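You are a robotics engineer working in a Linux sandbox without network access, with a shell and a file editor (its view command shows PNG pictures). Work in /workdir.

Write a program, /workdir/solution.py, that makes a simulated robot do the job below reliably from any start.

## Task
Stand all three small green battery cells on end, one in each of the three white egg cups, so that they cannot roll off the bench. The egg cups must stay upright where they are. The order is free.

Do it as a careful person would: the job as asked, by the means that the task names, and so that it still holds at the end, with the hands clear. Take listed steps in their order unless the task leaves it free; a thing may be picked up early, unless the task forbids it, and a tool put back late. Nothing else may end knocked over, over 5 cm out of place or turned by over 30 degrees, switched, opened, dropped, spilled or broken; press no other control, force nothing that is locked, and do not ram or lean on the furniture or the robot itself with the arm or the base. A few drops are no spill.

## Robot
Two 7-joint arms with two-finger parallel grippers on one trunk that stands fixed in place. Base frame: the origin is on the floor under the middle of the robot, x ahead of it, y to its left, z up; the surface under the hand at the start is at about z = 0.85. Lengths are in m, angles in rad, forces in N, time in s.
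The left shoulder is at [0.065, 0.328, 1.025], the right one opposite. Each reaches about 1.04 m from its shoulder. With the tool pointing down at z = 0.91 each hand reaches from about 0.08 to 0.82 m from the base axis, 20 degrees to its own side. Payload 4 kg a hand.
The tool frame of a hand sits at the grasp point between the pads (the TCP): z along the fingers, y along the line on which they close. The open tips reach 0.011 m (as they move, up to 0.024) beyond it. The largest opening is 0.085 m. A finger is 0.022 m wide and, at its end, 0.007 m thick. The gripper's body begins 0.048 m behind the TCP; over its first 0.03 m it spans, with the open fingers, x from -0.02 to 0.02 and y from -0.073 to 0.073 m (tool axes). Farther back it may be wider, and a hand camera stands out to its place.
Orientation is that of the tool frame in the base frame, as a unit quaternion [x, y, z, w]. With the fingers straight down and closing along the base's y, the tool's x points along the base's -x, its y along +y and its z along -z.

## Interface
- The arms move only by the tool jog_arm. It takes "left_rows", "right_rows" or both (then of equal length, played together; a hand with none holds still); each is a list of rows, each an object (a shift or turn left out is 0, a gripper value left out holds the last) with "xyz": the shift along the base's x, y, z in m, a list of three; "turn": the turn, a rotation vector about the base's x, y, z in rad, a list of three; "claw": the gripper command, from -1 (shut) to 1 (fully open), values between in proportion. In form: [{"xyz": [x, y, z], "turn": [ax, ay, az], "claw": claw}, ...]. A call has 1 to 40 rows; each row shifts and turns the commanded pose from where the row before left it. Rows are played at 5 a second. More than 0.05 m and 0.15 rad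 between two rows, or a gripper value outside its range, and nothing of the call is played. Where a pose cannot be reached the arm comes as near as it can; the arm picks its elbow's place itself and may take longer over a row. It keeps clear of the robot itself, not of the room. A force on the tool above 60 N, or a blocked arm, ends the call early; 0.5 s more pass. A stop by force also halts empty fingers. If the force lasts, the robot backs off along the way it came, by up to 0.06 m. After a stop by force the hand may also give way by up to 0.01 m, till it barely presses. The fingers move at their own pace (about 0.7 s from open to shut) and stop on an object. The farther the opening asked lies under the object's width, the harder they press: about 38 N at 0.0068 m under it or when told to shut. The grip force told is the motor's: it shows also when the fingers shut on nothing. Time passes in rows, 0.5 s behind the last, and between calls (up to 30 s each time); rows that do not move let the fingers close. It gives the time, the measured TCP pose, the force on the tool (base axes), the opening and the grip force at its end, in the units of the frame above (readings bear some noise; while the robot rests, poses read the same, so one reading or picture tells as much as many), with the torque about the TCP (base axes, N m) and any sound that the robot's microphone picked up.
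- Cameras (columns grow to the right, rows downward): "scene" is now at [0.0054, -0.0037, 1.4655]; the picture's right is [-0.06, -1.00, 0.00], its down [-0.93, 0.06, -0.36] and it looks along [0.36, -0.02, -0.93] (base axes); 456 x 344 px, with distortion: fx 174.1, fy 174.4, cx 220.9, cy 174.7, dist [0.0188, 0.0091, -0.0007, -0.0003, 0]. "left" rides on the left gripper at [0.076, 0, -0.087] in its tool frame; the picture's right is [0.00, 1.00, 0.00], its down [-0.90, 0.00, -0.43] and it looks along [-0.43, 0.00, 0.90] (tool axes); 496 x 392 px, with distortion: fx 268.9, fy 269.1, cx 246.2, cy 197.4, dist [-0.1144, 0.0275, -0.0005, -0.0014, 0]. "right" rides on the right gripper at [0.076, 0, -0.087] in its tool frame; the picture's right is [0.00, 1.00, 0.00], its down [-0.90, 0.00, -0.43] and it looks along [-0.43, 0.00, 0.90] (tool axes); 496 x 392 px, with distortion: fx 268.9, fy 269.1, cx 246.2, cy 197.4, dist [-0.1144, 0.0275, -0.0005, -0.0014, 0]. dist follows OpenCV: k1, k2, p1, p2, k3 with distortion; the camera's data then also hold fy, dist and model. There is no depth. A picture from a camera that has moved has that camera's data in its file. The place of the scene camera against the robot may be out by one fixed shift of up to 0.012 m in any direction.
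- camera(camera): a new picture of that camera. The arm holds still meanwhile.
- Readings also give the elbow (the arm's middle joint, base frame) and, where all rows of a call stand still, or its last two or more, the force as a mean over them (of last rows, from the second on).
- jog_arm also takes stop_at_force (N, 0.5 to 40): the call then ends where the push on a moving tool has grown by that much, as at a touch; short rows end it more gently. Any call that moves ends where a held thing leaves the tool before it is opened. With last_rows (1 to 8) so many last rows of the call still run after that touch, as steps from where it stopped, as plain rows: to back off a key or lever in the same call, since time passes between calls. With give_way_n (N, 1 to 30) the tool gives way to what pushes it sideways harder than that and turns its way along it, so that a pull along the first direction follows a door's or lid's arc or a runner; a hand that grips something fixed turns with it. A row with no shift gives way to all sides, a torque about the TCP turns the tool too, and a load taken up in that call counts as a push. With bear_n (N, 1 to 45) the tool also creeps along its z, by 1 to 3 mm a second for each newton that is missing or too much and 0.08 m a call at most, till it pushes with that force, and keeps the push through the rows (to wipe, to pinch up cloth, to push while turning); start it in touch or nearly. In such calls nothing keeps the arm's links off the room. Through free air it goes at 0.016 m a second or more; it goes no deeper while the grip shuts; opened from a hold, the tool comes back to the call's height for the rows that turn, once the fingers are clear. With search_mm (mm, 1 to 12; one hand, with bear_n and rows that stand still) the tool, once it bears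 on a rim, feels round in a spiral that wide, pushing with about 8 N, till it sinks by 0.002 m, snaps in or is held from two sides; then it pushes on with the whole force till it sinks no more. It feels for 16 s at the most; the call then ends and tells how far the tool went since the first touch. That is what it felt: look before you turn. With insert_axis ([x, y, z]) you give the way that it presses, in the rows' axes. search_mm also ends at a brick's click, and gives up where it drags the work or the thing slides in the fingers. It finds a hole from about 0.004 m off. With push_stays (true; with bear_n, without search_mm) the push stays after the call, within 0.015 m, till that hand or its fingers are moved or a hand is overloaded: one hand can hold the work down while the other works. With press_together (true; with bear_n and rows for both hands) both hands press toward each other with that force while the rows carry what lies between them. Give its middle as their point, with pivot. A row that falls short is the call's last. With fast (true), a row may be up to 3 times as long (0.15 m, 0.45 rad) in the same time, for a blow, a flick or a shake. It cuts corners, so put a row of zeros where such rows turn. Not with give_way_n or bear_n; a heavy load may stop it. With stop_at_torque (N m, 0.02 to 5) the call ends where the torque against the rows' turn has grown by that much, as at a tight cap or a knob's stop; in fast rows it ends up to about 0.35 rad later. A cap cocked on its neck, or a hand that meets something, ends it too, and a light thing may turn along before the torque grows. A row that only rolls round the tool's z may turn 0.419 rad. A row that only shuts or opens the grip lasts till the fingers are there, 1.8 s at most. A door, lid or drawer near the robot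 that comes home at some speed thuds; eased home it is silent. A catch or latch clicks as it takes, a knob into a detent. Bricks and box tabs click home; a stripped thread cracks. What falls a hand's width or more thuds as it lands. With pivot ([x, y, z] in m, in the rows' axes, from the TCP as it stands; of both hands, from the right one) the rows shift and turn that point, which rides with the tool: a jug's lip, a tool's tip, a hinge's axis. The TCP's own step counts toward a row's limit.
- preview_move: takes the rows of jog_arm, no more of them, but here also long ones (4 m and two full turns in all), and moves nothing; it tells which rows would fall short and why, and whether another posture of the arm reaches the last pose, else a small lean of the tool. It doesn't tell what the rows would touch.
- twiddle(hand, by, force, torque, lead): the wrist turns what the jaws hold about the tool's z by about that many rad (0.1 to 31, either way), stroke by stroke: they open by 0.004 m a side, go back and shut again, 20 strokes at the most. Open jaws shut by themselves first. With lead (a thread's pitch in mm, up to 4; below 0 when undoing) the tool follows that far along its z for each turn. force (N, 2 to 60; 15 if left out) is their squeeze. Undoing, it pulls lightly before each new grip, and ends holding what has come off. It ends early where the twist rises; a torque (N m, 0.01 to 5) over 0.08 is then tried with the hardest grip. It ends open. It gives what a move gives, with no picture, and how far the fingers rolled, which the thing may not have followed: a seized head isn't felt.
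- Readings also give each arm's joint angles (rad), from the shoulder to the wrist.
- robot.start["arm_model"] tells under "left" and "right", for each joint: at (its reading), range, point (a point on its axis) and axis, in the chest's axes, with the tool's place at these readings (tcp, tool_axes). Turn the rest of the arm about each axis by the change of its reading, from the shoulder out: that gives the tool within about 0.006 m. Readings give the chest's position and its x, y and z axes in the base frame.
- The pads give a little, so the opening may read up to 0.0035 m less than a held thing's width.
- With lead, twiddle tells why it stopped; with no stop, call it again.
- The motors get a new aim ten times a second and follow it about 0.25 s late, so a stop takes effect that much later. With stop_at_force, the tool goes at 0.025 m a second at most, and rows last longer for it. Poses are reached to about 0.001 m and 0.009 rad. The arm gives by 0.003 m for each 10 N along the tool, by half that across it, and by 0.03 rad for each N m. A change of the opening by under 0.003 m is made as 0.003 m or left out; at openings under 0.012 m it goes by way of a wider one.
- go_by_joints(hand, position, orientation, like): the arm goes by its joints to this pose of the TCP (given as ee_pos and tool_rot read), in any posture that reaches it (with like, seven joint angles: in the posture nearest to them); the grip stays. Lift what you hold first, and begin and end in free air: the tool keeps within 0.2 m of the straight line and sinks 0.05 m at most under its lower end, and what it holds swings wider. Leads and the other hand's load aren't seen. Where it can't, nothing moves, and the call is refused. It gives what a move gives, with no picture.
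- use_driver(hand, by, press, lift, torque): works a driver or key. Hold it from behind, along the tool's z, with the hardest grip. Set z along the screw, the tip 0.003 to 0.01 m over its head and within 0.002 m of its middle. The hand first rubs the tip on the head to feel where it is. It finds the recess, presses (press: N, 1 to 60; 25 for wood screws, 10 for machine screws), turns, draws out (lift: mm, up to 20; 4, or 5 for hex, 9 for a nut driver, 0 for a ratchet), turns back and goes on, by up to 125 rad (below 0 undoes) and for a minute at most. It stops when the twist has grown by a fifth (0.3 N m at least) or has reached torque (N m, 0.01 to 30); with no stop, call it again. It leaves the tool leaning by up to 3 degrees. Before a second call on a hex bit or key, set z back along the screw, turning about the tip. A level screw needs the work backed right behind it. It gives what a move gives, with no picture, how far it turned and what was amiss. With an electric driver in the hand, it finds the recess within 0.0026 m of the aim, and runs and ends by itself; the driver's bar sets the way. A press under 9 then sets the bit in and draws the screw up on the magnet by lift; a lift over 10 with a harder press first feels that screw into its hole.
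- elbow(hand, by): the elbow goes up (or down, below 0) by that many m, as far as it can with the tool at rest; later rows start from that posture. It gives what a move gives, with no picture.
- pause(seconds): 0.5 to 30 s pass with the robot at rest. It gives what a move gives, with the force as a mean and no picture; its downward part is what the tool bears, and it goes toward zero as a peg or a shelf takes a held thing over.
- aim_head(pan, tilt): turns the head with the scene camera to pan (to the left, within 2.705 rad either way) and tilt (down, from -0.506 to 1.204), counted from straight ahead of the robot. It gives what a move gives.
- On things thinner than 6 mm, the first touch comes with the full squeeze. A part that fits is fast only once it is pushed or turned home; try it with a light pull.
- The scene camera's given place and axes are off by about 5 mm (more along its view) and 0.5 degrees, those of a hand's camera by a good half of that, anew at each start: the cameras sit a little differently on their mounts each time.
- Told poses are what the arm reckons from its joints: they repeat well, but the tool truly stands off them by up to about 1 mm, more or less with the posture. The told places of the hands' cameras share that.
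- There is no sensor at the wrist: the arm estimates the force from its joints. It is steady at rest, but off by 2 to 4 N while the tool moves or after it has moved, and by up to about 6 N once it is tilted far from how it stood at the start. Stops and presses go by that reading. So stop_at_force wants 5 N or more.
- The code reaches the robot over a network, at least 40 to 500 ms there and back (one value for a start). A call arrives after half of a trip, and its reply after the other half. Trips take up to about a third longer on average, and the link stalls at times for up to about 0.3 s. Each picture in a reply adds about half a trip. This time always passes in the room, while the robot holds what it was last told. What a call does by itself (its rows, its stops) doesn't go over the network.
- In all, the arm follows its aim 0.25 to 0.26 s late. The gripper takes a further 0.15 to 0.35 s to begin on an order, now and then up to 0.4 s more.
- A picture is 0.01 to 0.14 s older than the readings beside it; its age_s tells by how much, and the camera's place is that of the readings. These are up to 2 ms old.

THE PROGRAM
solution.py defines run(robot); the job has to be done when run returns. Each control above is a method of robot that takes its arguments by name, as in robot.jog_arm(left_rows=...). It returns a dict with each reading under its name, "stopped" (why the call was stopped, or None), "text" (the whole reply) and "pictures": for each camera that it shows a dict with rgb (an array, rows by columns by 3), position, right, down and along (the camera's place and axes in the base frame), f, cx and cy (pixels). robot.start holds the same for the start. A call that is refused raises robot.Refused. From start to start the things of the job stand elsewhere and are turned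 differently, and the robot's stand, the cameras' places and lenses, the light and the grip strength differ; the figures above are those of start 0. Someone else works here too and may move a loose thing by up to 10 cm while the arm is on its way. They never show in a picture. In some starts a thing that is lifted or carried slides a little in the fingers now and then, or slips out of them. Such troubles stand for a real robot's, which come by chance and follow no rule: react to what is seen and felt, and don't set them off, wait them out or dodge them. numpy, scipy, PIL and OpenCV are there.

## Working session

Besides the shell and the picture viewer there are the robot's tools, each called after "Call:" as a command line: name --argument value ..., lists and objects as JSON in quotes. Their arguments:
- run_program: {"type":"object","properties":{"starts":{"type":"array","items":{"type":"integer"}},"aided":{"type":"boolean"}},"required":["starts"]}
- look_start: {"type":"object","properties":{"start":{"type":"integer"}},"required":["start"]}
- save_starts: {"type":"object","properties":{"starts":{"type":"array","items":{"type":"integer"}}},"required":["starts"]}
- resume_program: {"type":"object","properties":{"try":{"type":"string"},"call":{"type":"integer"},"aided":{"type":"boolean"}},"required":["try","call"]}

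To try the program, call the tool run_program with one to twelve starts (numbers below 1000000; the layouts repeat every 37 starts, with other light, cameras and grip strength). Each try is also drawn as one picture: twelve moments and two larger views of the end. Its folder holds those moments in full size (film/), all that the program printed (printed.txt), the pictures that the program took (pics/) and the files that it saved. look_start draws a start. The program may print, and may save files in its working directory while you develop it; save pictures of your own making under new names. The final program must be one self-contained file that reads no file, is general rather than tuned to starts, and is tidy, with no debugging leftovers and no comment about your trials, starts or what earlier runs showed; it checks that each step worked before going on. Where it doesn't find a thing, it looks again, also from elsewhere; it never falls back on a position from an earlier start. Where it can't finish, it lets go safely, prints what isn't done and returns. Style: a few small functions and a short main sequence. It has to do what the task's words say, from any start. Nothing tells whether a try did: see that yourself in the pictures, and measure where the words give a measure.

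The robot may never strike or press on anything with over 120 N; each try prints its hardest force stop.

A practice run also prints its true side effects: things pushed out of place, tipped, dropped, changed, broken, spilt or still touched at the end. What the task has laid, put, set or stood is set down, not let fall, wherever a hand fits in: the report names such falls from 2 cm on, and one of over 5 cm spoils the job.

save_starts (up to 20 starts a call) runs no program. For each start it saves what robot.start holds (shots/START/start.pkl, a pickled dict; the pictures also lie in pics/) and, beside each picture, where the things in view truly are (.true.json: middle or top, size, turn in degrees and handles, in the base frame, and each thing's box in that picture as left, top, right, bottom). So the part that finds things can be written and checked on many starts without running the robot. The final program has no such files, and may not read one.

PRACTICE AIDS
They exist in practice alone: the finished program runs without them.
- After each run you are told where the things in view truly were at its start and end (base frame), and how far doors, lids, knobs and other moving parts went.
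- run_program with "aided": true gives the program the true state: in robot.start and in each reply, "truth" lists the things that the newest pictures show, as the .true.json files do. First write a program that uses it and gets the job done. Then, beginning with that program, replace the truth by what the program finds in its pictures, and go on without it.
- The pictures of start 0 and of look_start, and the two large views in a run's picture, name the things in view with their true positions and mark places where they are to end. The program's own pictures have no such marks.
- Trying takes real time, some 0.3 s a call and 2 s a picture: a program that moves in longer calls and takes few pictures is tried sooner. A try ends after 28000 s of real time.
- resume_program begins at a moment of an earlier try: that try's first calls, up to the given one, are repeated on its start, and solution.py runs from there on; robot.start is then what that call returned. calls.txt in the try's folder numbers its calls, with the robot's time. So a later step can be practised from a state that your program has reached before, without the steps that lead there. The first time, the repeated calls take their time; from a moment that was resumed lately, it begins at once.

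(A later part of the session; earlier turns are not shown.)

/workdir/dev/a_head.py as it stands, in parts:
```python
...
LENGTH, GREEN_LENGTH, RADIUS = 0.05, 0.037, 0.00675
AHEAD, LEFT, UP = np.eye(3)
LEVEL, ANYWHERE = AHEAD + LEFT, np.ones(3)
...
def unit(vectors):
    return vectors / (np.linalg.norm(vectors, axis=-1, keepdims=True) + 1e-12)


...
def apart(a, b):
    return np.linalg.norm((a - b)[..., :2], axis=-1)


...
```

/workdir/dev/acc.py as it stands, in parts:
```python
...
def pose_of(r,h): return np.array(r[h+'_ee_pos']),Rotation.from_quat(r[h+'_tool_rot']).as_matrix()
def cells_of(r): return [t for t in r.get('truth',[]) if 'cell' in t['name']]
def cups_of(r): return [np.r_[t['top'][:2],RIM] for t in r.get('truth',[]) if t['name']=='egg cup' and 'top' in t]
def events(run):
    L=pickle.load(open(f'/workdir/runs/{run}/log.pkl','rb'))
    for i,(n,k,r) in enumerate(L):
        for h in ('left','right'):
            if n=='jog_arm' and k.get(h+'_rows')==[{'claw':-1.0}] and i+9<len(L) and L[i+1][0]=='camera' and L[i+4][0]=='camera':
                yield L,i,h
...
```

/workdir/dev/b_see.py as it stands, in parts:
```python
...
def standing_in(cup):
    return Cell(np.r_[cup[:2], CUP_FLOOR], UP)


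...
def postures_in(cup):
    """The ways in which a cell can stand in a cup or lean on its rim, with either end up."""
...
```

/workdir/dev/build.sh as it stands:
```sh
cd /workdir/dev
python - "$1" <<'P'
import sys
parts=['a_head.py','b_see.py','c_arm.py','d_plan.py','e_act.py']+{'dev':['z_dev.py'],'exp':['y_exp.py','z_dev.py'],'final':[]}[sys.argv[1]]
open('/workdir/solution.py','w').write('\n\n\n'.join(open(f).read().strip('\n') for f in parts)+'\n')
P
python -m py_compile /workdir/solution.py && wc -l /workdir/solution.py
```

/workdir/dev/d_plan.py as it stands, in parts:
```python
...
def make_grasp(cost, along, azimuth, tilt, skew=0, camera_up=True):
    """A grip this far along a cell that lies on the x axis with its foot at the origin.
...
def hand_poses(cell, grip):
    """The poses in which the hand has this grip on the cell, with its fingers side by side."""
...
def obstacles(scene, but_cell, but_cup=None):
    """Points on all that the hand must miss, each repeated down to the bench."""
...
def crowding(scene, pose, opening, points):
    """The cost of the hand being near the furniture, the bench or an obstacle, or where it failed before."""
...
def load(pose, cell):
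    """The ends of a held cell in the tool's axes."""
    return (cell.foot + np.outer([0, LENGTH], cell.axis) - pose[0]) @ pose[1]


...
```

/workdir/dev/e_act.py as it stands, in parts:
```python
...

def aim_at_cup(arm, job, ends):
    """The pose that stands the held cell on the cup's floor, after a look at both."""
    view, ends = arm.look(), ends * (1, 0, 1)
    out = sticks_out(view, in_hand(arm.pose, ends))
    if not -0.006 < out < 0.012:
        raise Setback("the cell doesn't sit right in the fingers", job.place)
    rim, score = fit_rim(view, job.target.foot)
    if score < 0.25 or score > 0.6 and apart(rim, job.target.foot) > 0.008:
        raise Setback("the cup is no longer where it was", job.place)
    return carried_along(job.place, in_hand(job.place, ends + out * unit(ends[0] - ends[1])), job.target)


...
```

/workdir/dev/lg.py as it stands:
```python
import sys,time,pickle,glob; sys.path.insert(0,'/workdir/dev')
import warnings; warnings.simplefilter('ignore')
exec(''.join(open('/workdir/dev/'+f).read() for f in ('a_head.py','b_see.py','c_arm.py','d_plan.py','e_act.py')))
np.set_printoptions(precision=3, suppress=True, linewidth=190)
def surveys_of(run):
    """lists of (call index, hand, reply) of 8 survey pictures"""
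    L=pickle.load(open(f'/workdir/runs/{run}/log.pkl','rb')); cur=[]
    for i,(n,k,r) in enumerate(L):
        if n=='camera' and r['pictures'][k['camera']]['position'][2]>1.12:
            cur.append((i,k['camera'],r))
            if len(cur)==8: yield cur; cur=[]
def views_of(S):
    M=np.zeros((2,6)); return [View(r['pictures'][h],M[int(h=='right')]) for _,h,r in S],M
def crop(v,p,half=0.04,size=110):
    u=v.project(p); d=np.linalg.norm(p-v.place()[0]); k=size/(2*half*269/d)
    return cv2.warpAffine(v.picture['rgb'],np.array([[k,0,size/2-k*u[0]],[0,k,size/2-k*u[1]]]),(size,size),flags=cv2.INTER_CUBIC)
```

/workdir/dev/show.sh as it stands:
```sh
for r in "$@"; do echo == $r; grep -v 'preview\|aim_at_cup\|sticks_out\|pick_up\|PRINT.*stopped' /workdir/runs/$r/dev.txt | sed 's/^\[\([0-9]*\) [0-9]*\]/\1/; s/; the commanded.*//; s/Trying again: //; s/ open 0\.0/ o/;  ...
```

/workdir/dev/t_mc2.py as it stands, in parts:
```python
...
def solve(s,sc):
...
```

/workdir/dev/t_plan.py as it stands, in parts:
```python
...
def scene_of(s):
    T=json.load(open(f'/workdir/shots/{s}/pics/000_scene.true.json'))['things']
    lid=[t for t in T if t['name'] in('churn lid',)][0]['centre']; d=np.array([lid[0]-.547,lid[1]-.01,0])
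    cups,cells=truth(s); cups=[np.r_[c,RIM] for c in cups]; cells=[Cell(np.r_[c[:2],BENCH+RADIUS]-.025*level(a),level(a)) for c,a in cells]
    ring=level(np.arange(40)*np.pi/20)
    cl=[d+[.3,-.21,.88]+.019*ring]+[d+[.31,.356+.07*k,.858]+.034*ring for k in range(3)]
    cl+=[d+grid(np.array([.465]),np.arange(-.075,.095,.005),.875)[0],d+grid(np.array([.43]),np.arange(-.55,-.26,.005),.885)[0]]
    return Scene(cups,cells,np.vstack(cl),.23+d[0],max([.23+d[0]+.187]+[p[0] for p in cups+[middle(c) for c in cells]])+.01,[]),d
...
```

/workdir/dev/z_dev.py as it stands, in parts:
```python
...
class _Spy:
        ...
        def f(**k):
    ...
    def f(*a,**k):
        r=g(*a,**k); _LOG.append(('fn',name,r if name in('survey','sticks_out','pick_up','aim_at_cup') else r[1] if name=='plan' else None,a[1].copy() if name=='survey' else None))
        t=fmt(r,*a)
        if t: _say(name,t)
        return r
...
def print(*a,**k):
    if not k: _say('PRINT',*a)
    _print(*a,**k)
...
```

```bash
cd /workdir/dev; export OMP_NUM_THREADS=1
cat > t_lean.py <<'P'
from t_mc2 import *
for s in range(int(sys.argv[1]),27,2):
    R=np.random.default_rng(s); sc,d=scene_of(s); o=[]
    for k in range(3):
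        cup=sc.cups[k]; P=[c for c in postures_in(cup) if .65<abs(c.axis[2])<.75]; c=P[R.integers(len(P))]
        cells=[c if j==k else standing_in(sc.cups[j]) for j in range(3)]
        out=solve(s,sc._replace(cells=cells)); up=c.axis*np.sign(c.axis[2])
        o.append('x%.0f az%d '%((cup[0]-sc.front)*1e3,np.degrees(np.arctan2(up[1],up[0]))%360)+' '.join(q if q=='FAIL' else '%.0f'%q[1] for q in out))
    print(s,' | '.join(o),flush=True)
P
(timeout 560 python t_lean.py 0 > g0.txt 2>&1 &); timeout 560 python t_lean.py 1 > g1.txt 2>&1; sleep 20; cat g0.txt g1.txt | sort -n; bash build.sh exp
```

```text
0 x46 az299 20 2 | x164 az219 FAIL | x103 az180 12 1
1 x191 az170 FAIL | x114 az180 13 2 | x134 az270 15 1
2 x57 az299 11 1 | x161 az90 FAIL | x98 az29 18 1
3 x145 az290 24 1 | x166 az29 22 5 | x121 az59 14 6
4 x152 az260 25 1 | x157 az330 21 6 | x29 az310 15 6
5 x107 az240 12 5 | x159 az280 41 6 | x32 az0 16 7
6 x165 az160 FAIL | x184 az189 FAIL | x172 az180 FAIL
7 x90 az340 12 1 | x122 az219 20 2 | x157 az240 32 1
8 x170 az250 FAIL | x184 az109 FAIL | x138 az80 22 1
9 x73 az149 15 1 | x70 az310 12 1 | x138 az340 20 4
10 x88 az270 16 5 | x167 az340 20 2 | x137 az90 22 1
11 x176 az40 31 1 | x172 az40 29 10 | x42 az280 16 1
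12 x150 az219 16 1 | x170 az90 FAIL | x178 az350 27 1
13 x26 az320 12 1 | x189 az310 35 6 | x139 az290 21 5
14 x79 az49 13 1 | x73 az290 20 8 3 | x107 az230 28 1
15 x75 az330 17 2 | x187 az240 FAIL | x159 az250 37 1
16 x160 az189 FAIL | x107 az199 13 2 | x143 az290 23 1
17 x77 az260 16 1 | x28 az299 12 1 | x140 az29 18 1
18 x97 az320 11 1 | x193 az140 FAIL | x177 az70 37 1
19 x157 az210 26 1 | x137 az149 16 1 | x133 az119 18 3
20 x41 az320 12 1 | x125 az100 11 2 | x197 az90 FAIL
21 x128 az100 18 2 | x43 az280 11 1 | x143 az130 21 3
22 x145 az270 22 4 | x160 az130 22 1 | x149 az230 24 1
23 x115 az10 12 1 | x170 az240 FAIL | x64 az149 18 3
24 x199 az130 FAIL | x40 az109 18 3 | x90 az270 14 1
25 x179 az180 FAIL | x186 az49 34 4 | x54 az299 15 8 2
26 x187 az310 FAIL | x140 az170 28 9 | x166 az189 FAIL
992 /workdir/solution.py
```

```bash
cd /workdir/dev; export OMP_NUM_THREADS=1
cat > t_lean2.py <<'P'
from t_mc2 import *
import t_plan; t_plan.TOO_COSTLY=500
az=lambda p:int(np.degrees(np.arctan2(-p[1][1,2],-p[1][0,2]))%360); tl=lambda p:round(np.degrees(np.arccos(-p[1][2,2])))
for s in (0,1,2,6,8,12,16,25):
    R=np.random.default_rng(s); sc,d=scene_of(s)
    for k in range(3):
        cup=sc.cups[k]; P=[c for c in postures_in(cup) if .65<abs(c.axis[2])<.75]; c=P[R.integers(len(P))]
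        if cup[0]-sc.front<.155: continue
        s2=sc._replace(cells=[c if j==k else standing_in(sc.cups[j]) for j in range(3)]); up=c.axis*np.sign(c.axis[2]); pts=obstacles(s2,c); o=[]
        al,a0=(LENGTH-.009,0) if c.axis[2]>0 else (.009,180)
        for t,cu in [(35,1),(35,0),(45,1),(45,0),(55,1),(55,0),(62,1),(62,0),(75,1),(75,0)]:
            g=make_grasp(0,al,a0,t,0,cu); w=min(((crowding(s2,p,g.opening,pts),p) for p in hand_poses(c,g.pose)),key=lambda w:w[0])
            o.append('%d%s:%.0f(%d)'%(t,'du'[cu],w[0],tl(w[1])))
        print(s,'x%.0f az%d'%((cup[0]-sc.front)*1e3,np.degrees(np.arctan2(up[1],up[0]))%360),*o)
P
python t_lean2.py
```

```text
0 x164 az219 35u:218(15) 35d:67(15) 45u:71(11) 45d:28(11) 55u:12(15) 55d:10(15) 62u:10(20) 62d:8(18) 75u:17(31) 75d:15(31)
1 x191 az170 35u:1513(15) 35d:827(15) 45u:919(11) 45d:155(91) 55u:498(15) 55d:18(81) 62u:264(20) 62d:13(74) 75u:23(61) 75d:14(31)
2 x161 az90 35u:63(15) 35d:63(15) 45u:77(11) 45d:77(11) 55u:98(15) 55d:98(15) 62u:118(20) 62d:118(20) 75u:168(32) 75d:168(32)
6 x165 az160 35u:610(15) 35d:203(15) 45u:300(11) 45d:19(11) 55u:96(15) 55d:6(11) 62u:23(20) 62d:5(18) 75u:16(31) 75d:14(31)
6 x184 az189 35u:1381(15) 35d:730(15) 45u:817(11) 45d:155(91) 55u:424(15) 55d:18(81) 62u:212(20) 62d:10(18) 75u:23(61) 75d:14(31)
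6 x172 az180 35u:1220(15) 35d:664(15) 45u:657(11) 45d:56(1) 55u:306(15) 55d:6(11) 62u:128(18) 62d:5(18) 75u:15(31) 75d:13(31)
8 x170 az250 35u:135(15) 35d:135(15) 45u:110(11) 45d:110(11) 55u:90(15) 55d:27(80) 62u:82(20) 62d:16(73) 75u:38(61) 75d:34(61)
8 x184 az109 35u:306(15) 35d:306(15) 45u:267(11) 45d:179(90) 55u:235(15) 55d:43(80) 62u:220(20) 62d:44(73) 75u:108(61) 75d:104(61)
12 x170 az90 35u:134(15) 35d:134(15) 45u:156(11) 45d:156(11) 55u:186(15) 55d:186(15) 62u:213(20) 62d:213(20) 75u:278(32) 75d:278(32)
12 x178 az350 35u:255(15) 35d:1125(15) 45u:532(11) 45d:1733(11) 55u:1937(15) 55d:2656(15) 62u:3874(20) 62d:3874(20) 75u:8565(32) 75d:8565(32)
16 x160 az189 35u:741(15) 35d:302(15) 45u:355(11) 45d:16(11) 55u:118(15) 55d:4(11) 62u:30(20) 62d:5(18) 75u:15(31) 75d:14(31)
25 x179 az180 35u:1473(15) 35d:854(15) 45u:846(11) 45d:118(1) 55u:437(15) 55d:15(11) 62u:216(20) 62d:6(18) 75u:21(61) 75d:13(31)
25 x186 az49 35u:284(15) 35d:620(15) 45u:420(11) 45d:1019(11) 55u:751(15) 55d:1484(15) 62u:1788(20) 62d:1983(20) 75u:4626(32) 75d:4626(32)
```

```bash
cd /workdir/dev; bash build.sh dev
```

```text
974 /workdir/solution.py
```

Call:
run_program --starts '[37,43,47,53,55,59]' --aided true

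```text
start 37: the program ran to its end; ended at 457 s after 237 calls; force stops 0; side effects: none; picture: runs/011_start37/film.png
truly, at the start (base frame, m): rechargeable cell middle [0.304, 0.266, 0.857], turned -64.0 degrees; egg cup top [0.276, 0.199, 0.872], turned -158.0 degrees; rechargeable cell middle [0.271, 0.09, 0.857], turned 11.0 degrees; egg cup top [0.394, 0.056, 0.872], turned -149.0 degrees; rechargeable cell middle [0.302, -0.115, 0.857], turned 19.0 degrees; egg cup top [0.333, -0.039, 0.872], turned 35.0 degrees; fruit dryer switch middle [0.481, 0.3, 1.132], turned to -0.0 degrees (shut 0.0, open 36.0); churn lid middle [0.547, 0.01, 1.006], turned to -0.0 degrees (shut 0.0, open 100.0); churn beater middle [0.55, -0.004, 0.95], turned to -0.0 degrees (shut 0.0, open 360.0); fruit dryer door middle [0.483, 0.397, 0.985], turned to 0.0 degrees (shut 0.0, open 120.0); egg cup middle [0.333, -0.039, 0.873], turned 35.0 degrees; egg cup middle [0.394, 0.056, 0.873], turned -149.0 degrees; churn crank middle [0.55, -0.091, 0.914], turned to -0.0 degrees (shut 0.0, open 360.0); butter churn middle [0.55, 0.01, 0.925], turned -90.0 degrees; fruit dryer upper tray middle [0.635, 0.4, 1.044], slid to 0.0 (shut 0.0, open 0.2); rubber bung middle [0.3, -0.21, 0.865], turned -90.0 degrees
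truly, at the end (base frame, m): rechargeable cell middle [0.276, 0.199, 0.897], turned 91.0 degrees; egg cup top [0.276, 0.199, 0.872], turned -158.0 degrees; rechargeable cell middle [0.395, 0.056, 0.897], turned 91.0 degrees; egg cup top [0.394, 0.056, 0.872], turned -149.0 degrees; rechargeable cell middle [0.333, -0.039, 0.897], turned -1.0 degrees; egg cup top [0.333, -0.039, 0.872], turned 35.0 degrees; new-laid egg middle [0.363, -0.592, 0.891], turned -90.0 degrees; new-laid egg middle [0.363, -0.644, 0.891], turned -90.0 degrees; apple ring middle [0.31, 0.512, 0.854], turned -90.0 degrees; apple ring middle [0.31, 0.59, 0.854], turned -90.0 degrees; new-laid egg middle [0.417, -0.592, 0.891], turned -90.0 degrees; new-laid egg middle [0.417, -0.644, 0.891], turned -90.0 degrees; fruit dryer door middle [0.483, 0.397, 0.985], turned to 0.0 degrees (shut 0.0, open 120.0); new-laid egg middle [0.363, -0.696, 0.891], turned -90.0 degrees; apple ring middle [0.31, 0.434, 0.854], turned -90.0 degrees; nest egg tray middle [0.39, -0.67, 0.86], turned -90.0 degrees
truly, parts that move: fruit dryer switch turns from 0 (shut) to 36 (open) degrees: -0 at the start, -0 to -0 on the way, -0 at the end; churn lid turns from 0 (shut) to 100 (open) degrees: -0 at the start, -0 to -0 on the way, -0 at the end; churn beater turns from 0 (shut) to 360 (open) degrees: -0 at the start, -0 to -0 on the way, -0 at the end; fruit dryer door turns from 0 (shut) to 120 (open) degrees: 0 at the start, 0 to 0 on the way, 0 at the end; churn crank turns from 0 (shut) to 360 (open) degrees: -0 at the start, -0 to -0 on the way, -0 at the end; fruit dryer upper tray slides from 0 (shut) to 200 (open) mm: 0 at the start, 0 to 0 on the way, 0 at the end; stand mixer beater turns from 0 (shut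) to 180 (open) degrees: 0 at the start, 0 to 0 on the way, 0 at the end; stand mixer head turns from 0 (shut) to 50 (open) degrees: 0 at the start, 0 to 0 on the way, 0 at the end
Trying again: the fingers did not close on the cell
All cells stand in their cups.

start 43: the program ran to its end; ended at 476 s after 225 calls; force stops 0; side effects: none; picture: runs/011_start43/film.png
truly, at the start (base frame, m): rechargeable cell middle [0.468, 0.207, 0.857], turned -133.0 degrees; egg cup top [0.445, 0.304, 0.872], turned -7.0 degrees; rechargeable cell middle [0.341, 0.047, 0.857], turned 143.0 degrees; egg cup top [0.464, -0.016, 0.872], turned 27.0 degrees; rechargeable cell middle [0.313, -0.143, 0.857], turned 92.0 degrees; egg cup top [0.452, -0.151, 0.872], turned 74.0 degrees; fruit dryer door middle [0.533, 0.347, 0.985], turned to 0.0 degrees (shut 0.0, open 120.0); egg cup middle [0.445, 0.304, 0.873], turned -7.0 degrees; fruit dryer upper tray middle [0.685, 0.35, 1.044], slid to 0.0 (shut 0.0, open 0.2); fruit dryer middle [0.69, 0.35, 1.005], turned -90.0 degrees; apple ring middle [0.36, 0.306, 0.854], turned -90.0 degrees; fruit dryer middle tray middle [0.685, 0.35, 0.974], slid to 0.0 (shut 0.0, open 0.2); apple ring middle [0.36, 0.384, 0.854], turned -90.0 degrees; fruit dryer lower tray middle [0.685, 0.35, 0.904], slid to 0.0 (shut 0.0, open 0.2); churn lid middle [0.597, -0.04, 1.006], turned to -0.0 degrees (shut 0.0, open 100.0); apple ring middle [0.36, 0.462, 0.854], turned -90.0 degrees
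truly, at the end (base frame, m): rechargeable cell middle [0.447, 0.305, 0.897], turned 90.0 degrees; egg cup top [0.445, 0.304, 0.872], turned -7.0 degrees; rechargeable cell middle [0.465, -0.016, 0.897], turned 90.0 degrees; egg cup top [0.464, -0.016, 0.872], turned 27.0 degrees; rechargeable cell middle [0.45, -0.153, 0.897], turned 90.0 degrees; egg cup top [0.452, -0.151, 0.872], turned 75.0 degrees; apple ring middle [0.36, 0.54, 0.854], turned -90.0 degrees; new-laid egg middle [0.413, -0.642, 0.891], turned -90.0 degrees; apple ring middle [0.36, 0.462, 0.854], turned -90.0 degrees; freshly filled cherry jar middle [0.35, 0.75, 0.907], turned -90.0 degrees; new-laid egg middle [0.467, -0.642, 0.891], turned -90.0 degrees; apple ring middle [0.36, 0.384, 0.854], turned -90.0 degrees; new-laid egg middle [0.467, -0.694, 0.891], turned -90.0 degrees; fruit dryer door middle [0.533, 0.347, 0.985], turned to 0.0 degrees (shut 0.0, open 120.0); nest egg tray middle [0.44, -0.72, 0.86], turned -90.0 degrees; stand mixer beater middle [0.59, -0.42, 0.981], turned to 0.0 degrees (shut 0.0, open 180.0)
truly, parts that move: fruit dryer door turns from 0 (shut) to 120 (open) degrees: 0 at the start, 0 to 0 on the way, 0 at the end; fruit dryer upper tray slides from 0 (shut) to 200 (open) mm: 0 at the start, 0 to 0 on the way, 0 at the end; fruit dryer middle tray slides from 0 (shut) to 200 (open) mm: 0 at the start, 0 to 0 on the way, 0 at the end; fruit dryer lower tray slides from 0 (shut) to 200 (open) mm: 0 at the start, 0 to 0 on the way, 0 at the end; churn lid turns from 0 (shut) to 100 (open) degrees: -0 at the start, -0 to -0 on the way, -0 at the end; churn beater turns from 0 (shut) to 360 (open) degrees: -0 at the start, -0 to -0 on the way, -0 at the end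; stand mixer beater turns from 0 (shut) to 180 (open) degrees: 0 at the start, 0 to 0 on the way, 0 at the end; stand mixer head turns from 0 (shut) to 50 (open) degrees: 0 at the start, 0 to 0 on the way, 0 at the end
Trying again: the fingers did not close on the cell
All cells stand in their cups.

start 47: the program ran to its end; ended at 397 s after 195 calls; force stops 0; side effects: none; picture: runs/011_start47/film.png
truly, at the start (base frame, m): rechargeable cell middle [0.462, 0.179, 0.857], turned 150.0 degrees; egg cup top [0.368, 0.174, 0.872], turned -82.0 degrees; rechargeable cell middle [0.386, -0.064, 0.857], turned 168.0 degrees; egg cup top [0.447, -0.1, 0.872], turned 20.0 degrees; rechargeable cell middle [0.33, -0.196, 0.857], turned -57.0 degrees; egg cup top [0.417, -0.24, 0.872], turned -8.0 degrees; egg cup middle [0.417, -0.24, 0.873], turned -8.0 degrees; churn lid middle [0.597, -0.09, 1.006], turned to -0.0 degrees (shut 0.0, open 100.0); rubber bung middle [0.35, -0.31, 0.865], turned -90.0 degrees; egg cup middle [0.368, 0.174, 0.873], turned -82.0 degrees; egg cup middle [0.447, -0.1, 0.873], turned 20.0 degrees; churn crank middle [0.6, -0.191, 0.914], turned to -0.0 degrees (shut 0.0, open 360.0); churn beater middle [0.6, -0.104, 0.95], turned to -0.0 degrees (shut 0.0, open 360.0); fruit dryer door middle [0.533, 0.297, 0.985], turned to 0.0 degrees (shut 0.0, open 120.0); apple ring middle [0.36, 0.256, 0.854], turned -90.0 degrees; stand mixer beater middle [0.59, -0.47, 0.981], turned to 0.0 degrees (shut 0.0, open 180.0)
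truly, at the end (base frame, m): rechargeable cell middle [0.366, 0.174, 0.897], turned -13.0 degrees; egg cup top [0.368, 0.174, 0.872], turned -82.0 degrees; rechargeable cell middle [0.446, -0.1, 0.897], turned 90.0 degrees; egg cup top [0.447, -0.1, 0.872], turned 20.0 degrees; rechargeable cell middle [0.417, -0.239, 0.897], turned 45.0 degrees; egg cup top [0.417, -0.24, 0.872], turned -8.0 degrees; freshly filled cherry jar middle [0.35, 0.7, 0.907], turned -90.0 degrees; apple ring middle [0.36, 0.49, 0.854], turned -90.0 degrees; new-laid egg middle [0.413, -0.692, 0.891], turned -90.0 degrees; apple ring middle [0.36, 0.412, 0.854], turned -90.0 degrees; new-laid egg middle [0.467, -0.692, 0.891], turned -90.0 degrees; new-laid egg middle [0.413, -0.744, 0.891], turned -90.0 degrees; stand mixer beater middle [0.59, -0.47, 0.981], turned to 0.0 degrees (shut 0.0, open 180.0); apple ring middle [0.36, 0.334, 0.854], turned -90.0 degrees; mixer bowl middle [0.59, -0.488, 0.966], turned -90.0 degrees; new-laid egg middle [0.467, -0.744, 0.891], turned -90.0 degrees
truly, parts that move: churn lid turns from 0 (shut) to 100 (open) degrees: -0 at the start, -0 to -0 on the way, -0 at the end; churn crank turns from 0 (shut) to 360 (open) degrees: -0 at the start, -0 to -0 on the way, -0 at the end; churn beater turns from 0 (shut) to 360 (open) degrees: -0 at the start, -0 to -0 on the way, -0 at the end; fruit dryer door turns from 0 (shut) to 120 (open) degrees: 0 at the start, 0 to 0 on the way, 0 at the end; stand mixer beater turns from 0 (shut) to 180 (open) degrees: 0 at the start, 0 to 0 on the way, 0 at the end; fruit dryer switch turns from 0 (shut) to 36 (open) degrees: -0 at the start, -0 to -0 on the way, -0 at the end; fruit dryer middle tray slides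 from 0 (shut) to 200 (open) mm: 0 at the start, 0 to 0 on the way, 0 at the end; fruit dryer lower tray slides from 0 (shut) to 200 (open) mm: 0 at the start, 0 to 0 on the way, 0 at the end
Trying again: the fingers did not close on the cell
Trying again: stopped in row 35 (right hand): the held thing left the tool; the commanded pose is now the measured one
All cells stand in their cups.

start 53: the program ran to its end; ended at 469 s after 263 calls; force stops 0; side effects: none; picture: runs/011_start53/film.png
truly, at the start (base frame, m): rechargeable cell middle [0.253, 0.065, 0.857], turned -27.0 degrees; egg cup top [0.39, 0.141, 0.872], turned -95.0 degrees; rechargeable cell middle [0.326, -0.037, 0.857], turned 58.0 degrees; egg cup top [0.337, -0.114, 0.872], turned -34.0 degrees; rechargeable cell middle [0.274, -0.189, 0.857], turned -39.0 degrees; egg cup top [0.373, -0.241, 0.872], turned -125.0 degrees; fruit dryer switch middle [0.481, 0.2, 1.132], turned to -0.0 degrees (shut 0.0, open 36.0); stand mixer beater middle [0.54, -0.47, 0.981], turned to 0.0 degrees (shut 0.0, open 180.0); mixer bowl middle [0.54, -0.488, 0.966], turned -90.0 degrees; stand mixer head middle [0.621, -0.47, 1.136], turned to 0.0 degrees (shut 0.0, open 50.0); churn crank middle [0.55, -0.191, 0.914], turned to -0.0 degrees (shut 0.0, open 360.0); egg cup middle [0.373, -0.241, 0.873], turned -125.0 degrees; churn lid middle [0.547, -0.09, 1.006], turned to -0.0 degrees (shut 0.0, open 100.0); rubber bung middle [0.3, -0.31, 0.865], turned -90.0 degrees; churn beater middle [0.55, -0.104, 0.95], turned to -0.0 degrees (shut 0.0, open 360.0); egg cup middle [0.39, 0.141, 0.873], turned -95.0 degrees
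truly, at the end (base frame, m): rechargeable cell middle [0.392, 0.142, 0.897], turned 90.0 degrees; egg cup top [0.39, 0.141, 0.872], turned -95.0 degrees; rechargeable cell middle [0.339, -0.113, 0.897], turned 105.0 degrees; egg cup top [0.337, -0.114, 0.872], turned -34.0 degrees; rechargeable cell middle [0.373, -0.243, 0.897], turned 45.0 degrees; egg cup top [0.373, -0.241, 0.872], turned -125.0 degrees; freshly filled cherry jar middle [0.3, 0.7, 0.907], turned -90.0 degrees; apple ring middle [0.31, 0.49, 0.854], turned -90.0 degrees; new-laid egg middle [0.363, -0.692, 0.891], turned -90.0 degrees; stand mixer beater middle [0.54, -0.47, 0.981], turned to 0.0 degrees (shut 0.0, open 180.0); apple ring middle [0.31, 0.412, 0.854], turned -90.0 degrees; new-laid egg middle [0.417, -0.692, 0.891], turned -90.0 degrees; mixer bowl middle [0.54, -0.488, 0.966], turned -90.0 degrees; new-laid egg middle [0.363, -0.744, 0.891], turned -90.0 degrees; new-laid egg middle [0.417, -0.744, 0.891], turned -90.0 degrees; freshly filled pear jar middle [0.3, 0.81, 0.907], turned -90.0 degrees
truly, parts that move: fruit dryer switch turns from 0 (shut) to 36 (open) degrees: -0 at the start, -0 to -0 on the way, -0 at the end; stand mixer beater turns from 0 (shut) to 180 (open) degrees: 0 at the start, 0 to 0 on the way, 0 at the end; stand mixer head turns from 0 (shut) to 50 (open) degrees: 0 at the start, 0 to 0 on the way, 0 at the end; churn crank turns from 0 (shut) to 360 (open) degrees: -0 at the start, -0 to -0 on the way, -0 at the end; churn lid turns from 0 (shut) to 100 (open) degrees: -0 at the start, -0 to -0 on the way, -0 at the end; churn beater turns from 0 (shut) to 360 (open) degrees: -0 at the start, -0 to -0 on the way, -0 at the end; fruit dryer door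 turns from 0 (shut) to 120 (open) degrees: 0 at the start, 0 to 0 on the way, 0 at the end; fruit dryer upper tray slides from 0 (shut) to 200 (open) mm: 0 at the start, 0 to 0 on the way, 0 at the end
Trying again: stopped in row 10 (right hand): the held thing left the tool; the commanded pose is now the measured one
All cells stand in their cups.

start 55: the program ran to its end; ended at 430 s after 189 calls; force stops 0; side effects: none; picture: runs/011_start55/film.png
truly, at the start (base frame, m): rechargeable cell middle [0.372, 0.287, 0.857], turned 63.0 degrees; egg cup top [0.377, 0.216, 0.872], turned -118.0 degrees; rechargeable cell middle [0.352, -0.01, 0.857], turned 23.0 degrees; egg cup top [0.473, 0.042, 0.872], turned 81.0 degrees; rechargeable cell middle [0.391, -0.117, 0.857], turned -147.0 degrees; egg cup top [0.457, -0.089, 0.872], turned -19.0 degrees; churn lid middle [0.597, 0.01, 1.006], turned to -0.0 degrees (shut 0.0, open 100.0); churn beater middle [0.6, -0.004, 0.95], turned to -0.0 degrees (shut 0.0, open 360.0); egg cup middle [0.457, -0.089, 0.873], turned -19.0 degrees; fruit dryer switch middle [0.531, 0.3, 1.132], turned to -0.0 degrees (shut 0.0, open 36.0); churn crank middle [0.6, -0.091, 0.914], turned to -0.0 degrees (shut 0.0, open 360.0); egg cup middle [0.473, 0.042, 0.873], turned 81.0 degrees; rubber bung middle [0.35, -0.21, 0.865], turned -90.0 degrees; butter churn middle [0.6, 0.01, 0.925], turned -90.0 degrees; egg cup middle [0.377, 0.216, 0.873], turned -118.0 degrees; stand mixer beater middle [0.59, -0.37, 0.981], turned to 0.0 degrees (shut 0.0, open 180.0)
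truly, at the end (base frame, m): rechargeable cell middle [0.381, 0.217, 0.897], turned 91.0 degrees; egg cup top [0.377, 0.216, 0.872], turned -118.0 degrees; rechargeable cell middle [0.473, 0.042, 0.897], turned 89.0 degrees; egg cup top [0.473, 0.042, 0.872], turned 81.0 degrees; rechargeable cell middle [0.461, -0.091, 0.897], turned 106.0 degrees; egg cup top [0.457, -0.089, 0.872], turned -19.0 degrees; new-laid egg middle [0.413, -0.592, 0.891], turned -90.0 degrees; apple ring middle [0.36, 0.512, 0.854], turned -90.0 degrees; apple ring middle [0.36, 0.59, 0.854], turned -90.0 degrees; new-laid egg middle [0.413, -0.644, 0.891], turned -90.0 degrees; new-laid egg middle [0.467, -0.592, 0.891], turned -90.0 degrees; apple ring middle [0.36, 0.434, 0.854], turned -90.0 degrees; fruit dryer door middle [0.533, 0.397, 0.985], turned to 0.0 degrees (shut 0.0, open 120.0); nest egg tray middle [0.44, -0.67, 0.86], turned -90.0 degrees; freshly filled cherry jar middle [0.35, 0.8, 0.907], turned -90.0 degrees; apple ring middle [0.36, 0.356, 0.854], turned -90.0 degrees
truly, parts that move: churn lid turns from 0 (shut) to 100 (open) degrees: -0 at the start, -0 to -0 on the way, -0 at the end; churn beater turns from 0 (shut) to 360 (open) degrees: -0 at the start, -0 to -0 on the way, -0 at the end; fruit dryer switch turns from 0 (shut) to 36 (open) degrees: -0 at the start, -0 to -0 on the way, -0 at the end; churn crank turns from 0 (shut) to 360 (open) degrees: -0 at the start, -0 to -0 on the way, -0 at the end; stand mixer beater turns from 0 (shut) to 180 (open) degrees: 0 at the start, 0 to 0 on the way, 0 at the end; fruit dryer door turns from 0 (shut) to 120 (open) degrees: 0 at the start, 0 to 0 on the way, 0 at the end; stand mixer head turns from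 0 (shut) to 50 (open) degrees: 0 at the start, 0 to 0 on the way, 0 at the end
Trying again: stopped in row 15 (right hand): the held thing left the tool; the commanded pose is now the measured one
All cells stand in their cups.

start 59: the program ran to its end; ended at 486 s after 213 calls; force stops 0; side effects: none; picture: runs/011_start59/film.png
truly, at the start (base frame, m): rechargeable cell middle [0.457, 0.28, 0.857], turned -162.0 degrees; egg cup top [0.425, 0.366, 0.872], turned -96.0 degrees; rechargeable cell middle [0.448, 0.113, 0.857], turned 64.0 degrees; egg cup top [0.44, 0.051, 0.872], turned -37.0 degrees; rechargeable cell middle [0.427, -0.147, 0.857], turned 76.0 degrees; egg cup top [0.429, -0.043, 0.872], turned 165.0 degrees; fruit dryer door middle [0.533, 0.397, 0.985], turned to 0.0 degrees (shut 0.0, open 120.0); egg cup middle [0.425, 0.366, 0.873], turned -96.0 degrees; apple ring middle [0.36, 0.356, 0.854], turned -90.0 degrees; churn lid middle [0.597, 0.01, 1.006], turned to -0.0 degrees (shut 0.0, open 100.0); egg cup middle [0.429, -0.043, 0.873], turned 165.0 degrees; egg cup middle [0.44, 0.051, 0.873], turned -37.0 degrees; churn beater middle [0.6, -0.004, 0.95], turned to -0.0 degrees (shut 0.0, open 360.0); apple ring middle [0.36, 0.434, 0.854], turned -90.0 degrees; rubber bung middle [0.35, -0.21, 0.865], turned -90.0 degrees; churn crank middle [0.6, -0.091, 0.914], turned to -0.0 degrees (shut 0.0, open 360.0)
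truly, at the end (base frame, m): rechargeable cell middle [0.424, 0.364, 0.897], turned 90.0 degrees; egg cup top [0.425, 0.366, 0.872], turned -96.0 degrees; rechargeable cell middle [0.441, 0.049, 0.897], turned 105.0 degrees; egg cup top [0.44, 0.051, 0.872], turned -37.0 degrees; rechargeable cell middle [0.429, -0.043, 0.897], turned 44.0 degrees; egg cup top [0.429, -0.043, 0.872], turned 165.0 degrees; new-laid egg middle [0.413, -0.592, 0.891], turned -90.0 degrees; apple ring middle [0.36, 0.512, 0.854], turned -90.0 degrees; apple ring middle [0.36, 0.59, 0.854], turned -90.0 degrees; new-laid egg middle [0.413, -0.644, 0.891], turned -90.0 degrees; new-laid egg middle [0.467, -0.592, 0.891], turned -90.0 degrees; apple ring middle [0.36, 0.434, 0.854], turned -90.0 degrees; fruit dryer door middle [0.533, 0.397, 0.985], turned to 0.0 degrees (shut 0.0, open 120.0); nest egg tray middle [0.44, -0.67, 0.86], turned -90.0 degrees; freshly filled cherry jar middle [0.35, 0.8, 0.907], turned -90.0 degrees; apple ring middle [0.36, 0.356, 0.854], turned -90.0 degrees
truly, parts that move: fruit dryer door turns from 0 (shut) to 120 (open) degrees: 0 at the start, 0 to 0 on the way, 0 at the end; churn lid turns from 0 (shut) to 100 (open) degrees: -0 at the start, -0 to -0 on the way, -0 at the end; churn beater turns from 0 (shut) to 360 (open) degrees: -0 at the start, -0 to -0 on the way, -0 at the end; churn crank turns from 0 (shut) to 360 (open) degrees: -0 at the start, -0 to -0 on the way, -0 at the end; stand mixer beater turns from 0 (shut) to 180 (open) degrees: 0 at the start, 0 to 0 on the way, 0 at the end; stand mixer head turns from 0 (shut) to 50 (open) degrees: 0 at the start, 0 to 0 on the way, 0 at the end; fruit dryer upper tray slides from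 0 (shut) to 200 (open) mm: 0 at the start, 0 to 0 on the way, 0 at the end; fruit dryer switch turns from 0 (shut) to 36 (open) degrees: -0 at the start, -0 to -0 on the way, -0 at the end
All cells stand in their cups.
```

```bash
cd /workdir/dev; bash show.sh 011_start37 011_start43 011_start47 011_start53 011_start55 011_start59 | grep -v 'survey\|^$\|end real\|All cells' | sed 's/,857@/@/g; s/,897@0\/90//; s/\/0 / /g; s/plan //; s/stopped stopped in//; s/ tilt / t/' | cut -c1-130; grep -h sticks_out ../runs/011_*/dev.txt | awk '{printf "%s ",$4}'; echo; cat ../runs/011_*/dev.txt | grep -c preview
```

```text
== 011_start37
26 right 9.6 move o24 305,265@207 t3 az 207 -> 335,120@199 az 199 in 40 [-0.4]
36 PRINT the fingers did not close on the cell
57 right 10.8 move o24 379,209@219 t35 az 219 -> 355,120@199 az 199 in 0 [-0.2] [-0.0]
87 right 0.5 UP o24 357,120@200 t35 az 200 -> 277,198 az 180 in 0 [-0.5] [0.7]
120 right 10.5 move o64 274,87@280 t15 az 190 -> 335,120@220 az 130 in 0 [-0.6] [0.4]
148 right 0.5 UP o24 335,119@220 t35 az 220 -> 395,55 az 180 in 10 [-0.4] [1.7]
180 right 10.8 move o24 305,-117@289 t15 az 289 -> 335,120@199 az 199 in 0 [0.1] [-0.2]
207 left 0.8 UP o24 337,121@200 t35 az 200 -> 334,-40 az 89 in 10 [-0.4] [2.2]
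== 011_start43
25 right 7.9 move o24 313,-144@1 t3 az 181 -> 383,-120@180 az 360 in 60 [-0.1] [0.0]
53 left 0.5 UP o24 382,-121@180 t35 az 180 -> 450,-152 az 180 in 15 [0.1]
63 PRINT the fingers did not close on the cell
78 left 0.0 UP o24 434,-68@180 t45 az 180 -> 450,-152 az 180 in 0 [-0.2] [3.7]
111 right 7.7 move o24 341,49@51 t3 az 231 -> 383,60@180 az 360 in 50 [-0.4] [0.1]
139 right 0.5 UP o24 383,60@180 t35 az 180 -> 463,-17 az 180 in 10 [-0.0] [0.7]
170 right 15.4 move o42 468,209@136 t35 az 171 -> 443,210@180 az 180 in 0 [-0.2] [0.3]
197 right 0.0 UP o24 446,210@179 t45 az 179 -> 445,305 az 180 in 0 [-0.6] [0.7]
== 011_start47
20 left 0.5 UP o24 330,-197@213 t35 az 213 -> 417,-239 az 180 in 50 [-0.2]
32 PRINT the fingers did not close on the cell
47 left 0.5 UP o24 323,-99@213 t35 az 213 -> 446,-100 az 180 in 69 [-0.5] [2.6]
80 left 8.7 move o24 387,-63@77 t15 az 77 -> 403,-30@180 az 180 in 0 [0.2] [0.1]
109 right 0.5 UP o24 403,-30@179 t35 az 179 -> 417,-239 az 135 in 0 [0.6] [-0.0]
139 right 17.7 move o69 463,180@59 t35 az 159 -> 383,0@180 az 270 in 0 [0.0]
147  row 35 (right hand): the held thing left the tool
165 left 0.0 UP o24 428,36@223 t45 az 223 -> 366,174 az 210 in 0 [-0.5] [2.0]
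== 011_start53
25 right 7.9 move o24 252,64@244 t15 az 244 -> 333,60@180 az 180 in 90 [-0.0] [2.9]
52 right 0.5 UP o24 335,61@180 t35 az 180 -> 389,142 az 180 in 10 [0.3]
59  row 10 (right hand): the held thing left the tool
90 right 0.5 UP o24 335,62@180 t35 az 180 -> 390,142 az 180 in 10 [-0.0] [3.6]
133 left 8.3 move o24 327,-38@328 t3 az 148 -> 333,-30@180 az 360 in 0 [0.3] [0.2]
176 left 0.5 UP o24 331,-31@180 t35 az 180 -> 336,-115 az 194 in 15 [0.3] [4.6]
206 left 8.6 move o24 272,-191@231 t15 az 231 -> 333,0@180 az 180 in 40 [-0.0] [-0.0]
233 right 0.5 UP o24 333,1@180 t35 az 180 -> 372,-242 az 135 in 10 [-0.6] [2.0]
== 011_start55
18 right 0.5 UP o24 391,-116@121 t35 az 121 -> 457,-90 az 149 in 8 [-0.1]
25  row 15 (right hand): the held thing left the tool
44 right 2.8 UP o24 377,-67@105 t35 az 105 -> 457,-90 az 149 in 20 [0.2] [2.8]
77 left 7.6 move o24 354,-12@292 t3 az 112 -> 385,0@180 az 360 in 40 [-0.3] [-0.3]
104 right 0.5 UP o24 383,-0@180 t35 az 180 -> 473,42 az 180 in 15 [0.7] [2.7]
134 left 10.3 move o33 374,287@332 t3 az 134 -> 385,120@180 az 360 in 10 [0.4] [0.4]
161 right 0.5 UP o24 384,121@180 t35 az 180 -> 377,216 az 180 in 15 [-0.3] [3.8]
== 011_start59
24 right 10.5 move o24 430,-147@346 t25 az 166 -> 385,-120@260 az 80 in 0 [0.2] [0.4]
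53 right 0.5 UP o24 386,-120@260 t35 az 260 -> 429,-43 az 135 in 10 [-0.2] [2.3]
89 right 11.7 move o24 450,112@334 t35 az 154 -> 365,150@100 az 280 in 0 [0.4] [0.3]
116 left 0.5 UP o24 365,149@99 t35 az 99 -> 441,50 az 194 in 30 [0.3] [2.6]
152 right 22.5 move o64 457,280@107 t55 az 197 -> 365,240@160 az 250 in 0 [-0.1] [-0.0]
183 right 0.5 UP o24 363,238@160 t35 az 160 -> 425,364 az 180 in 30 [-0.3] [3.0]
-0.5 -1.0 -2.2 -1.3 0.3 0.3 0.8 -0.5 1.3 1.5 -1.8 0.3 -2.7 -1.8 -2.5 -0.5 -1.5 -1.5 
42
```

```bash
cd /workdir/dev; export OMP_NUM_THREADS=1
cat > t_place.py <<'P'
from acc import *
import glob,re
for d in sorted(sum([glob.glob('../runs/%s_*'%a) for a in sys.argv[1:]],[])):
    L=pickle.load(open(d+'/log.pkl','rb')); txt=open(d+'/dev.txt').read().split('\n'); plan=ends=None
    for l in txt:
        m=re.match(r'\[(\d+) \d+\] (\w+) (.*)',l)
        if not m: continue
        i,what,rest=int(m[1]),m[2],m[3]
        if what=='plan' and 'UP' in rest: plan=rest; h=rest.split()[0]
        if what=='pick_up': ends=np.array(re.search(r'\[(.*)\]',rest)[1].split(),float).reshape(2,3)/1e3; ip=i
        if what=='sticks_out': out=float(rest)
        if what=='aim_at_cup':
            pose=pose_of(L[i-2][2],h); cs=cells_of(L[i-1][2]); c=min(cs,key=lambda t:np.linalg.norm(t['centre']-pose[0]))
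            loc=(np.array(c['centre'])-pose[0])@pose[1]
            j=next(j for j in range(i,i+5) if 'claw' in str(L[j][1])); rel=pose_of(L[j-1][2],h); pred=rel[0]+rel[1]@loc
            fin=min([t for l in L[j:j+30] for t in cells_of(l[2])],key=lambda t:np.linalg.norm(t['centre']-pred))
            cup=min([t for l in L[i-30:i+30] for t in cups_of(l[2])],key=lambda t:apart(t,pred))
            aim=np.array(re.search(r'-> (-?\d+),(-?\d+)',plan).groups()+(0,),float)/1e3
            f=unit(rel[1][:,2]*LEVEL); A=np.array([f,np.cross(UP,f)]); w=lambda v:'%4.1f %4.1f'%tuple(A@v*1e3)
            print(d[8:].replace('start',''),i,h[0],'t%d'%round(np.degrees(np.arccos(-rel[1][2,2]))),'aim-cup',w(aim-cup),'| held-aim',w(pred-aim),'| final-held',w(fin['centre']-pred),'| final-cup',w(fin['centre']-cup),'tilt',c['tilt'],fin['tilt'],'F',np.round(L[j-1][2][h+'_force']))
P
python t_place.py 009 011
```

```text
009_11 64 r t55 aim-cup  0.0  0.0 | held-aim  1.5 -0.1 | final-held -0.5  0.4 | final-cup  1.0  0.3 tilt 90 90 F [-1.  1.  3.]
009_11 134 r t55 aim-cup  0.3  1.0 | held-aim  1.4  0.6 | final-held  0.8 -0.1 | final-cup  2.5  1.4 tilt 92 90 F [1. 3. 2.]
009_11 196 r t44 aim-cup  1.0 -0.3 | held-aim  0.5  0.8 | final-held -0.2  0.2 | final-cup  1.2  0.7 tilt 92 90 F [ 2.  1. -1.]Traceback (most recent call last):
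  File "/workdir/dev/t_place.py", line 17, in <module>
    cup=min([t for l in L[i-30:i+30] for t in cups_of(l[2])],key=lambda t:apart(t,pred))
ValueError: min() iterable argument is empty
```

```bash
cd /workdir/dev; export OMP_NUM_THREADS=1; sed -i 's/L\[i-30:i+30\]/L[max(0,i-30):i+30]/' t_place.py; python t_place.py 009 011 | sed 's/aim-cup//; s/held-aim//; s/final-held//; s/final-cup//'
```

```text
009_11 64 r t55   0.0  0.0 |   1.5 -0.1 |  -0.5  0.4 |   1.0  0.3 tilt 90 90 F [-1.  1.  3.]
009_11 134 r t55   0.3  1.0 |   1.4  0.6 |   0.8 -0.1 |   2.5  1.4 tilt 92 90 F [1. 3. 2.]
009_11 196 r t44   1.0 -0.3 |   0.5  0.8 |  -0.2  0.2 |   1.2  0.7 tilt 92 90 F [ 2.  1. -1.]
009_13 28 l t45  -0.7 -1.2 |   2.5  0.7 |   3.3  0.9 |   5.1  0.3 tilt 96 90 F [0. 3. 0.]
009_13 84 r t55  -0.7 -1.2 |   0.6  0.4 |   1.3  0.1 |   1.2 -0.7 tilt 92 90 F [-0.  0.  2.]
009_13 144 r t45  -1.9 -0.5 |   0.9  0.8 |  -0.2  0.4 |  -1.2  0.7 tilt 90 90 F [0. 1. 1.]
009_17 93 r t45   1.0  0.0 |  -0.2 -1.1 |   1.2  1.1 |   2.0  0.0 tilt 92 90 F [1. 1. 3.]
009_17 179 l t55  -0.7 -1.2 |   0.7  0.6 |   2.2  0.2 |   2.2 -0.4 tilt 90 90 F [2. 2. 1.]
009_17 236 l t44   0.4  1.4 |   0.2  0.3 |   0.1  1.1 |   0.7  2.7 tilt 90 90 F [ 3. -1.  2.]
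009_2 27 l t55  -2.2  0.1 |  -1.0 -0.1 |   1.0  0.1 |  -2.2  0.1 tilt 90 90 F [ 2. -1.  1.]
009_2 95 r t55  -0.5 -1.9 |  -1.2 -0.2 |   0.3  0.5 |  -1.5 -1.7 tilt 90 90 F [0. 3. 3.]
009_2 160 r t45  -1.0 -0.3 |   0.2 -0.4 |   0.1 -0.6 |  -0.7 -1.2 tilt 90 90 F [0. 1. 2.]
009_23 52 l t55   0.3 -1.0 |   1.0 -1.1 |   0.2  0.4 |   1.5 -1.7 tilt 91 90 F [3. 2. 1.]
009_23 140 r t55   0.3 -1.0 |   0.0  0.5 |  -0.3  0.5 |   0.0  0.0 tilt 90 90 F [-2.  1.  5.]
009_23 201 r t45  -1.2  0.7 |  -0.1 -0.2 |  -0.6 -1.1 |  -1.9 -0.5 tilt 88 90 F [-0.  2.  5.]
009_8 179 r t45  -0.7 -0.7 |  -0.9 -0.2 |   0.2  0.9 |  -1.4  0.0 tilt 90 90 F [-2.  0.  5.]
009_8 238 l t45  -2.7 -0.7 |   2.2  0.5 |   2.2 -0.8 |   1.7 -1.0 tilt 95 90 F [ 2. -2.  2.]
009_8 350 l t45  -2.0 -1.0 |   2.4 -0.5 |   0.7 -0.5 |   1.0 -2.0 tilt 92 90 F [1. 0. 2.]
011_37 96 r t55   1.0 -1.0 |  -0.7  1.1 |  -0.3 -0.1 |   0.0  0.0 tilt 90 90 F [-1.  0.  3.]
011_37 157 r t55   1.0 -1.0 |  -0.6  1.4 |   0.6 -0.4 |   1.0  0.0 tilt 90 90 F [0. 0. 4.]
011_37 216 l t56   1.0  1.0 |  -0.7 -0.5 |  -0.3 -0.5 |   0.0  0.0 tilt 90 90 F [ 1.  2. -1.]
011_43 87 l t45  -2.0 -1.0 |   0.3 -0.0 |  -0.3 -1.0 |  -2.0 -2.0 tilt 90 90 F [2. 0. 0.]
011_43 148 r t56  -1.0 -1.0 |   1.6  0.4 |   0.4  0.5 |   1.0 -0.0 tilt 90 90 F [ 2. -0.  2.]
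011_43 206 r t45   0.0  1.0 |   1.8  0.3 |   0.2 -0.3 |   2.0  1.0 tilt 90 90 F [ 2. -1.  3.]
011_47 56 l t55  -1.0 -0.0 |   0.2 -0.3 |  -0.2  0.3 |  -1.0 -0.0 tilt 90 90 F [-2. -2. -0.]
011_47 118 r t55  -0.7  0.7 |   0.0  0.2 |  -0.0 -0.2 |  -0.7  0.7 tilt 90 90 F [0. 0. 1.]
011_47 174 l t45  -1.7  1.0 |   0.3 -0.3 |  -0.3  0.3 |  -1.7  1.0 tilt 89 90 F [-1. -0. -0.]
011_53 99 r t55   0.0  1.0 |   1.0  0.3 |   1.0 -0.3 |   2.0  1.0 tilt 94 90 F [-3. -0.  3.]
011_53 185 l t55  -1.2 -0.7 |   1.2  0.3 |   2.3  0.9 |   2.2  0.5 tilt 94 90 F [ 0. -0.  1.]
011_53 242 r t55   0.0 -1.4 |   0.4  0.1 |   1.0 -0.1 |   1.4 -1.4 tilt 92 90 F [-0. -0. -2.]
011_55 53 r t55   0.5 -0.9 |   3.6  1.3 |   0.3 -0.2 |   4.5  0.3 tilt 91 90 F [ 0. -1.  2.]
011_55 113 r t55   0.0  0.0 |   0.6 -1.0 |  -0.6  1.0 |   0.0  0.0 tilt 90 90 F [-1. -0.  3.]
011_55 170 r t55   0.0  0.0 |   2.2  1.1 |   1.8 -0.1 |   4.0  1.0 tilt 96 90 F [-0. -1.  2.]
011_59 62 r t55   0.0  0.0 |  -0.1 -0.6 |   0.1  0.6 |   0.0  0.0 tilt 90 90 F [ 3. -1.  1.]
011_59 125 l t55   0.7 -1.2 |  -0.4 -0.8 |   0.2 -0.2 |   0.5 -2.2 tilt 90 90 F [-2. -0.  0.]
011_59 192 r t55  -0.0 -2.0 |   0.3 -0.7 |  -1.3  0.7 |  -1.0 -2.0 tilt 90 90 F [ 1.  2. -0.]
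```

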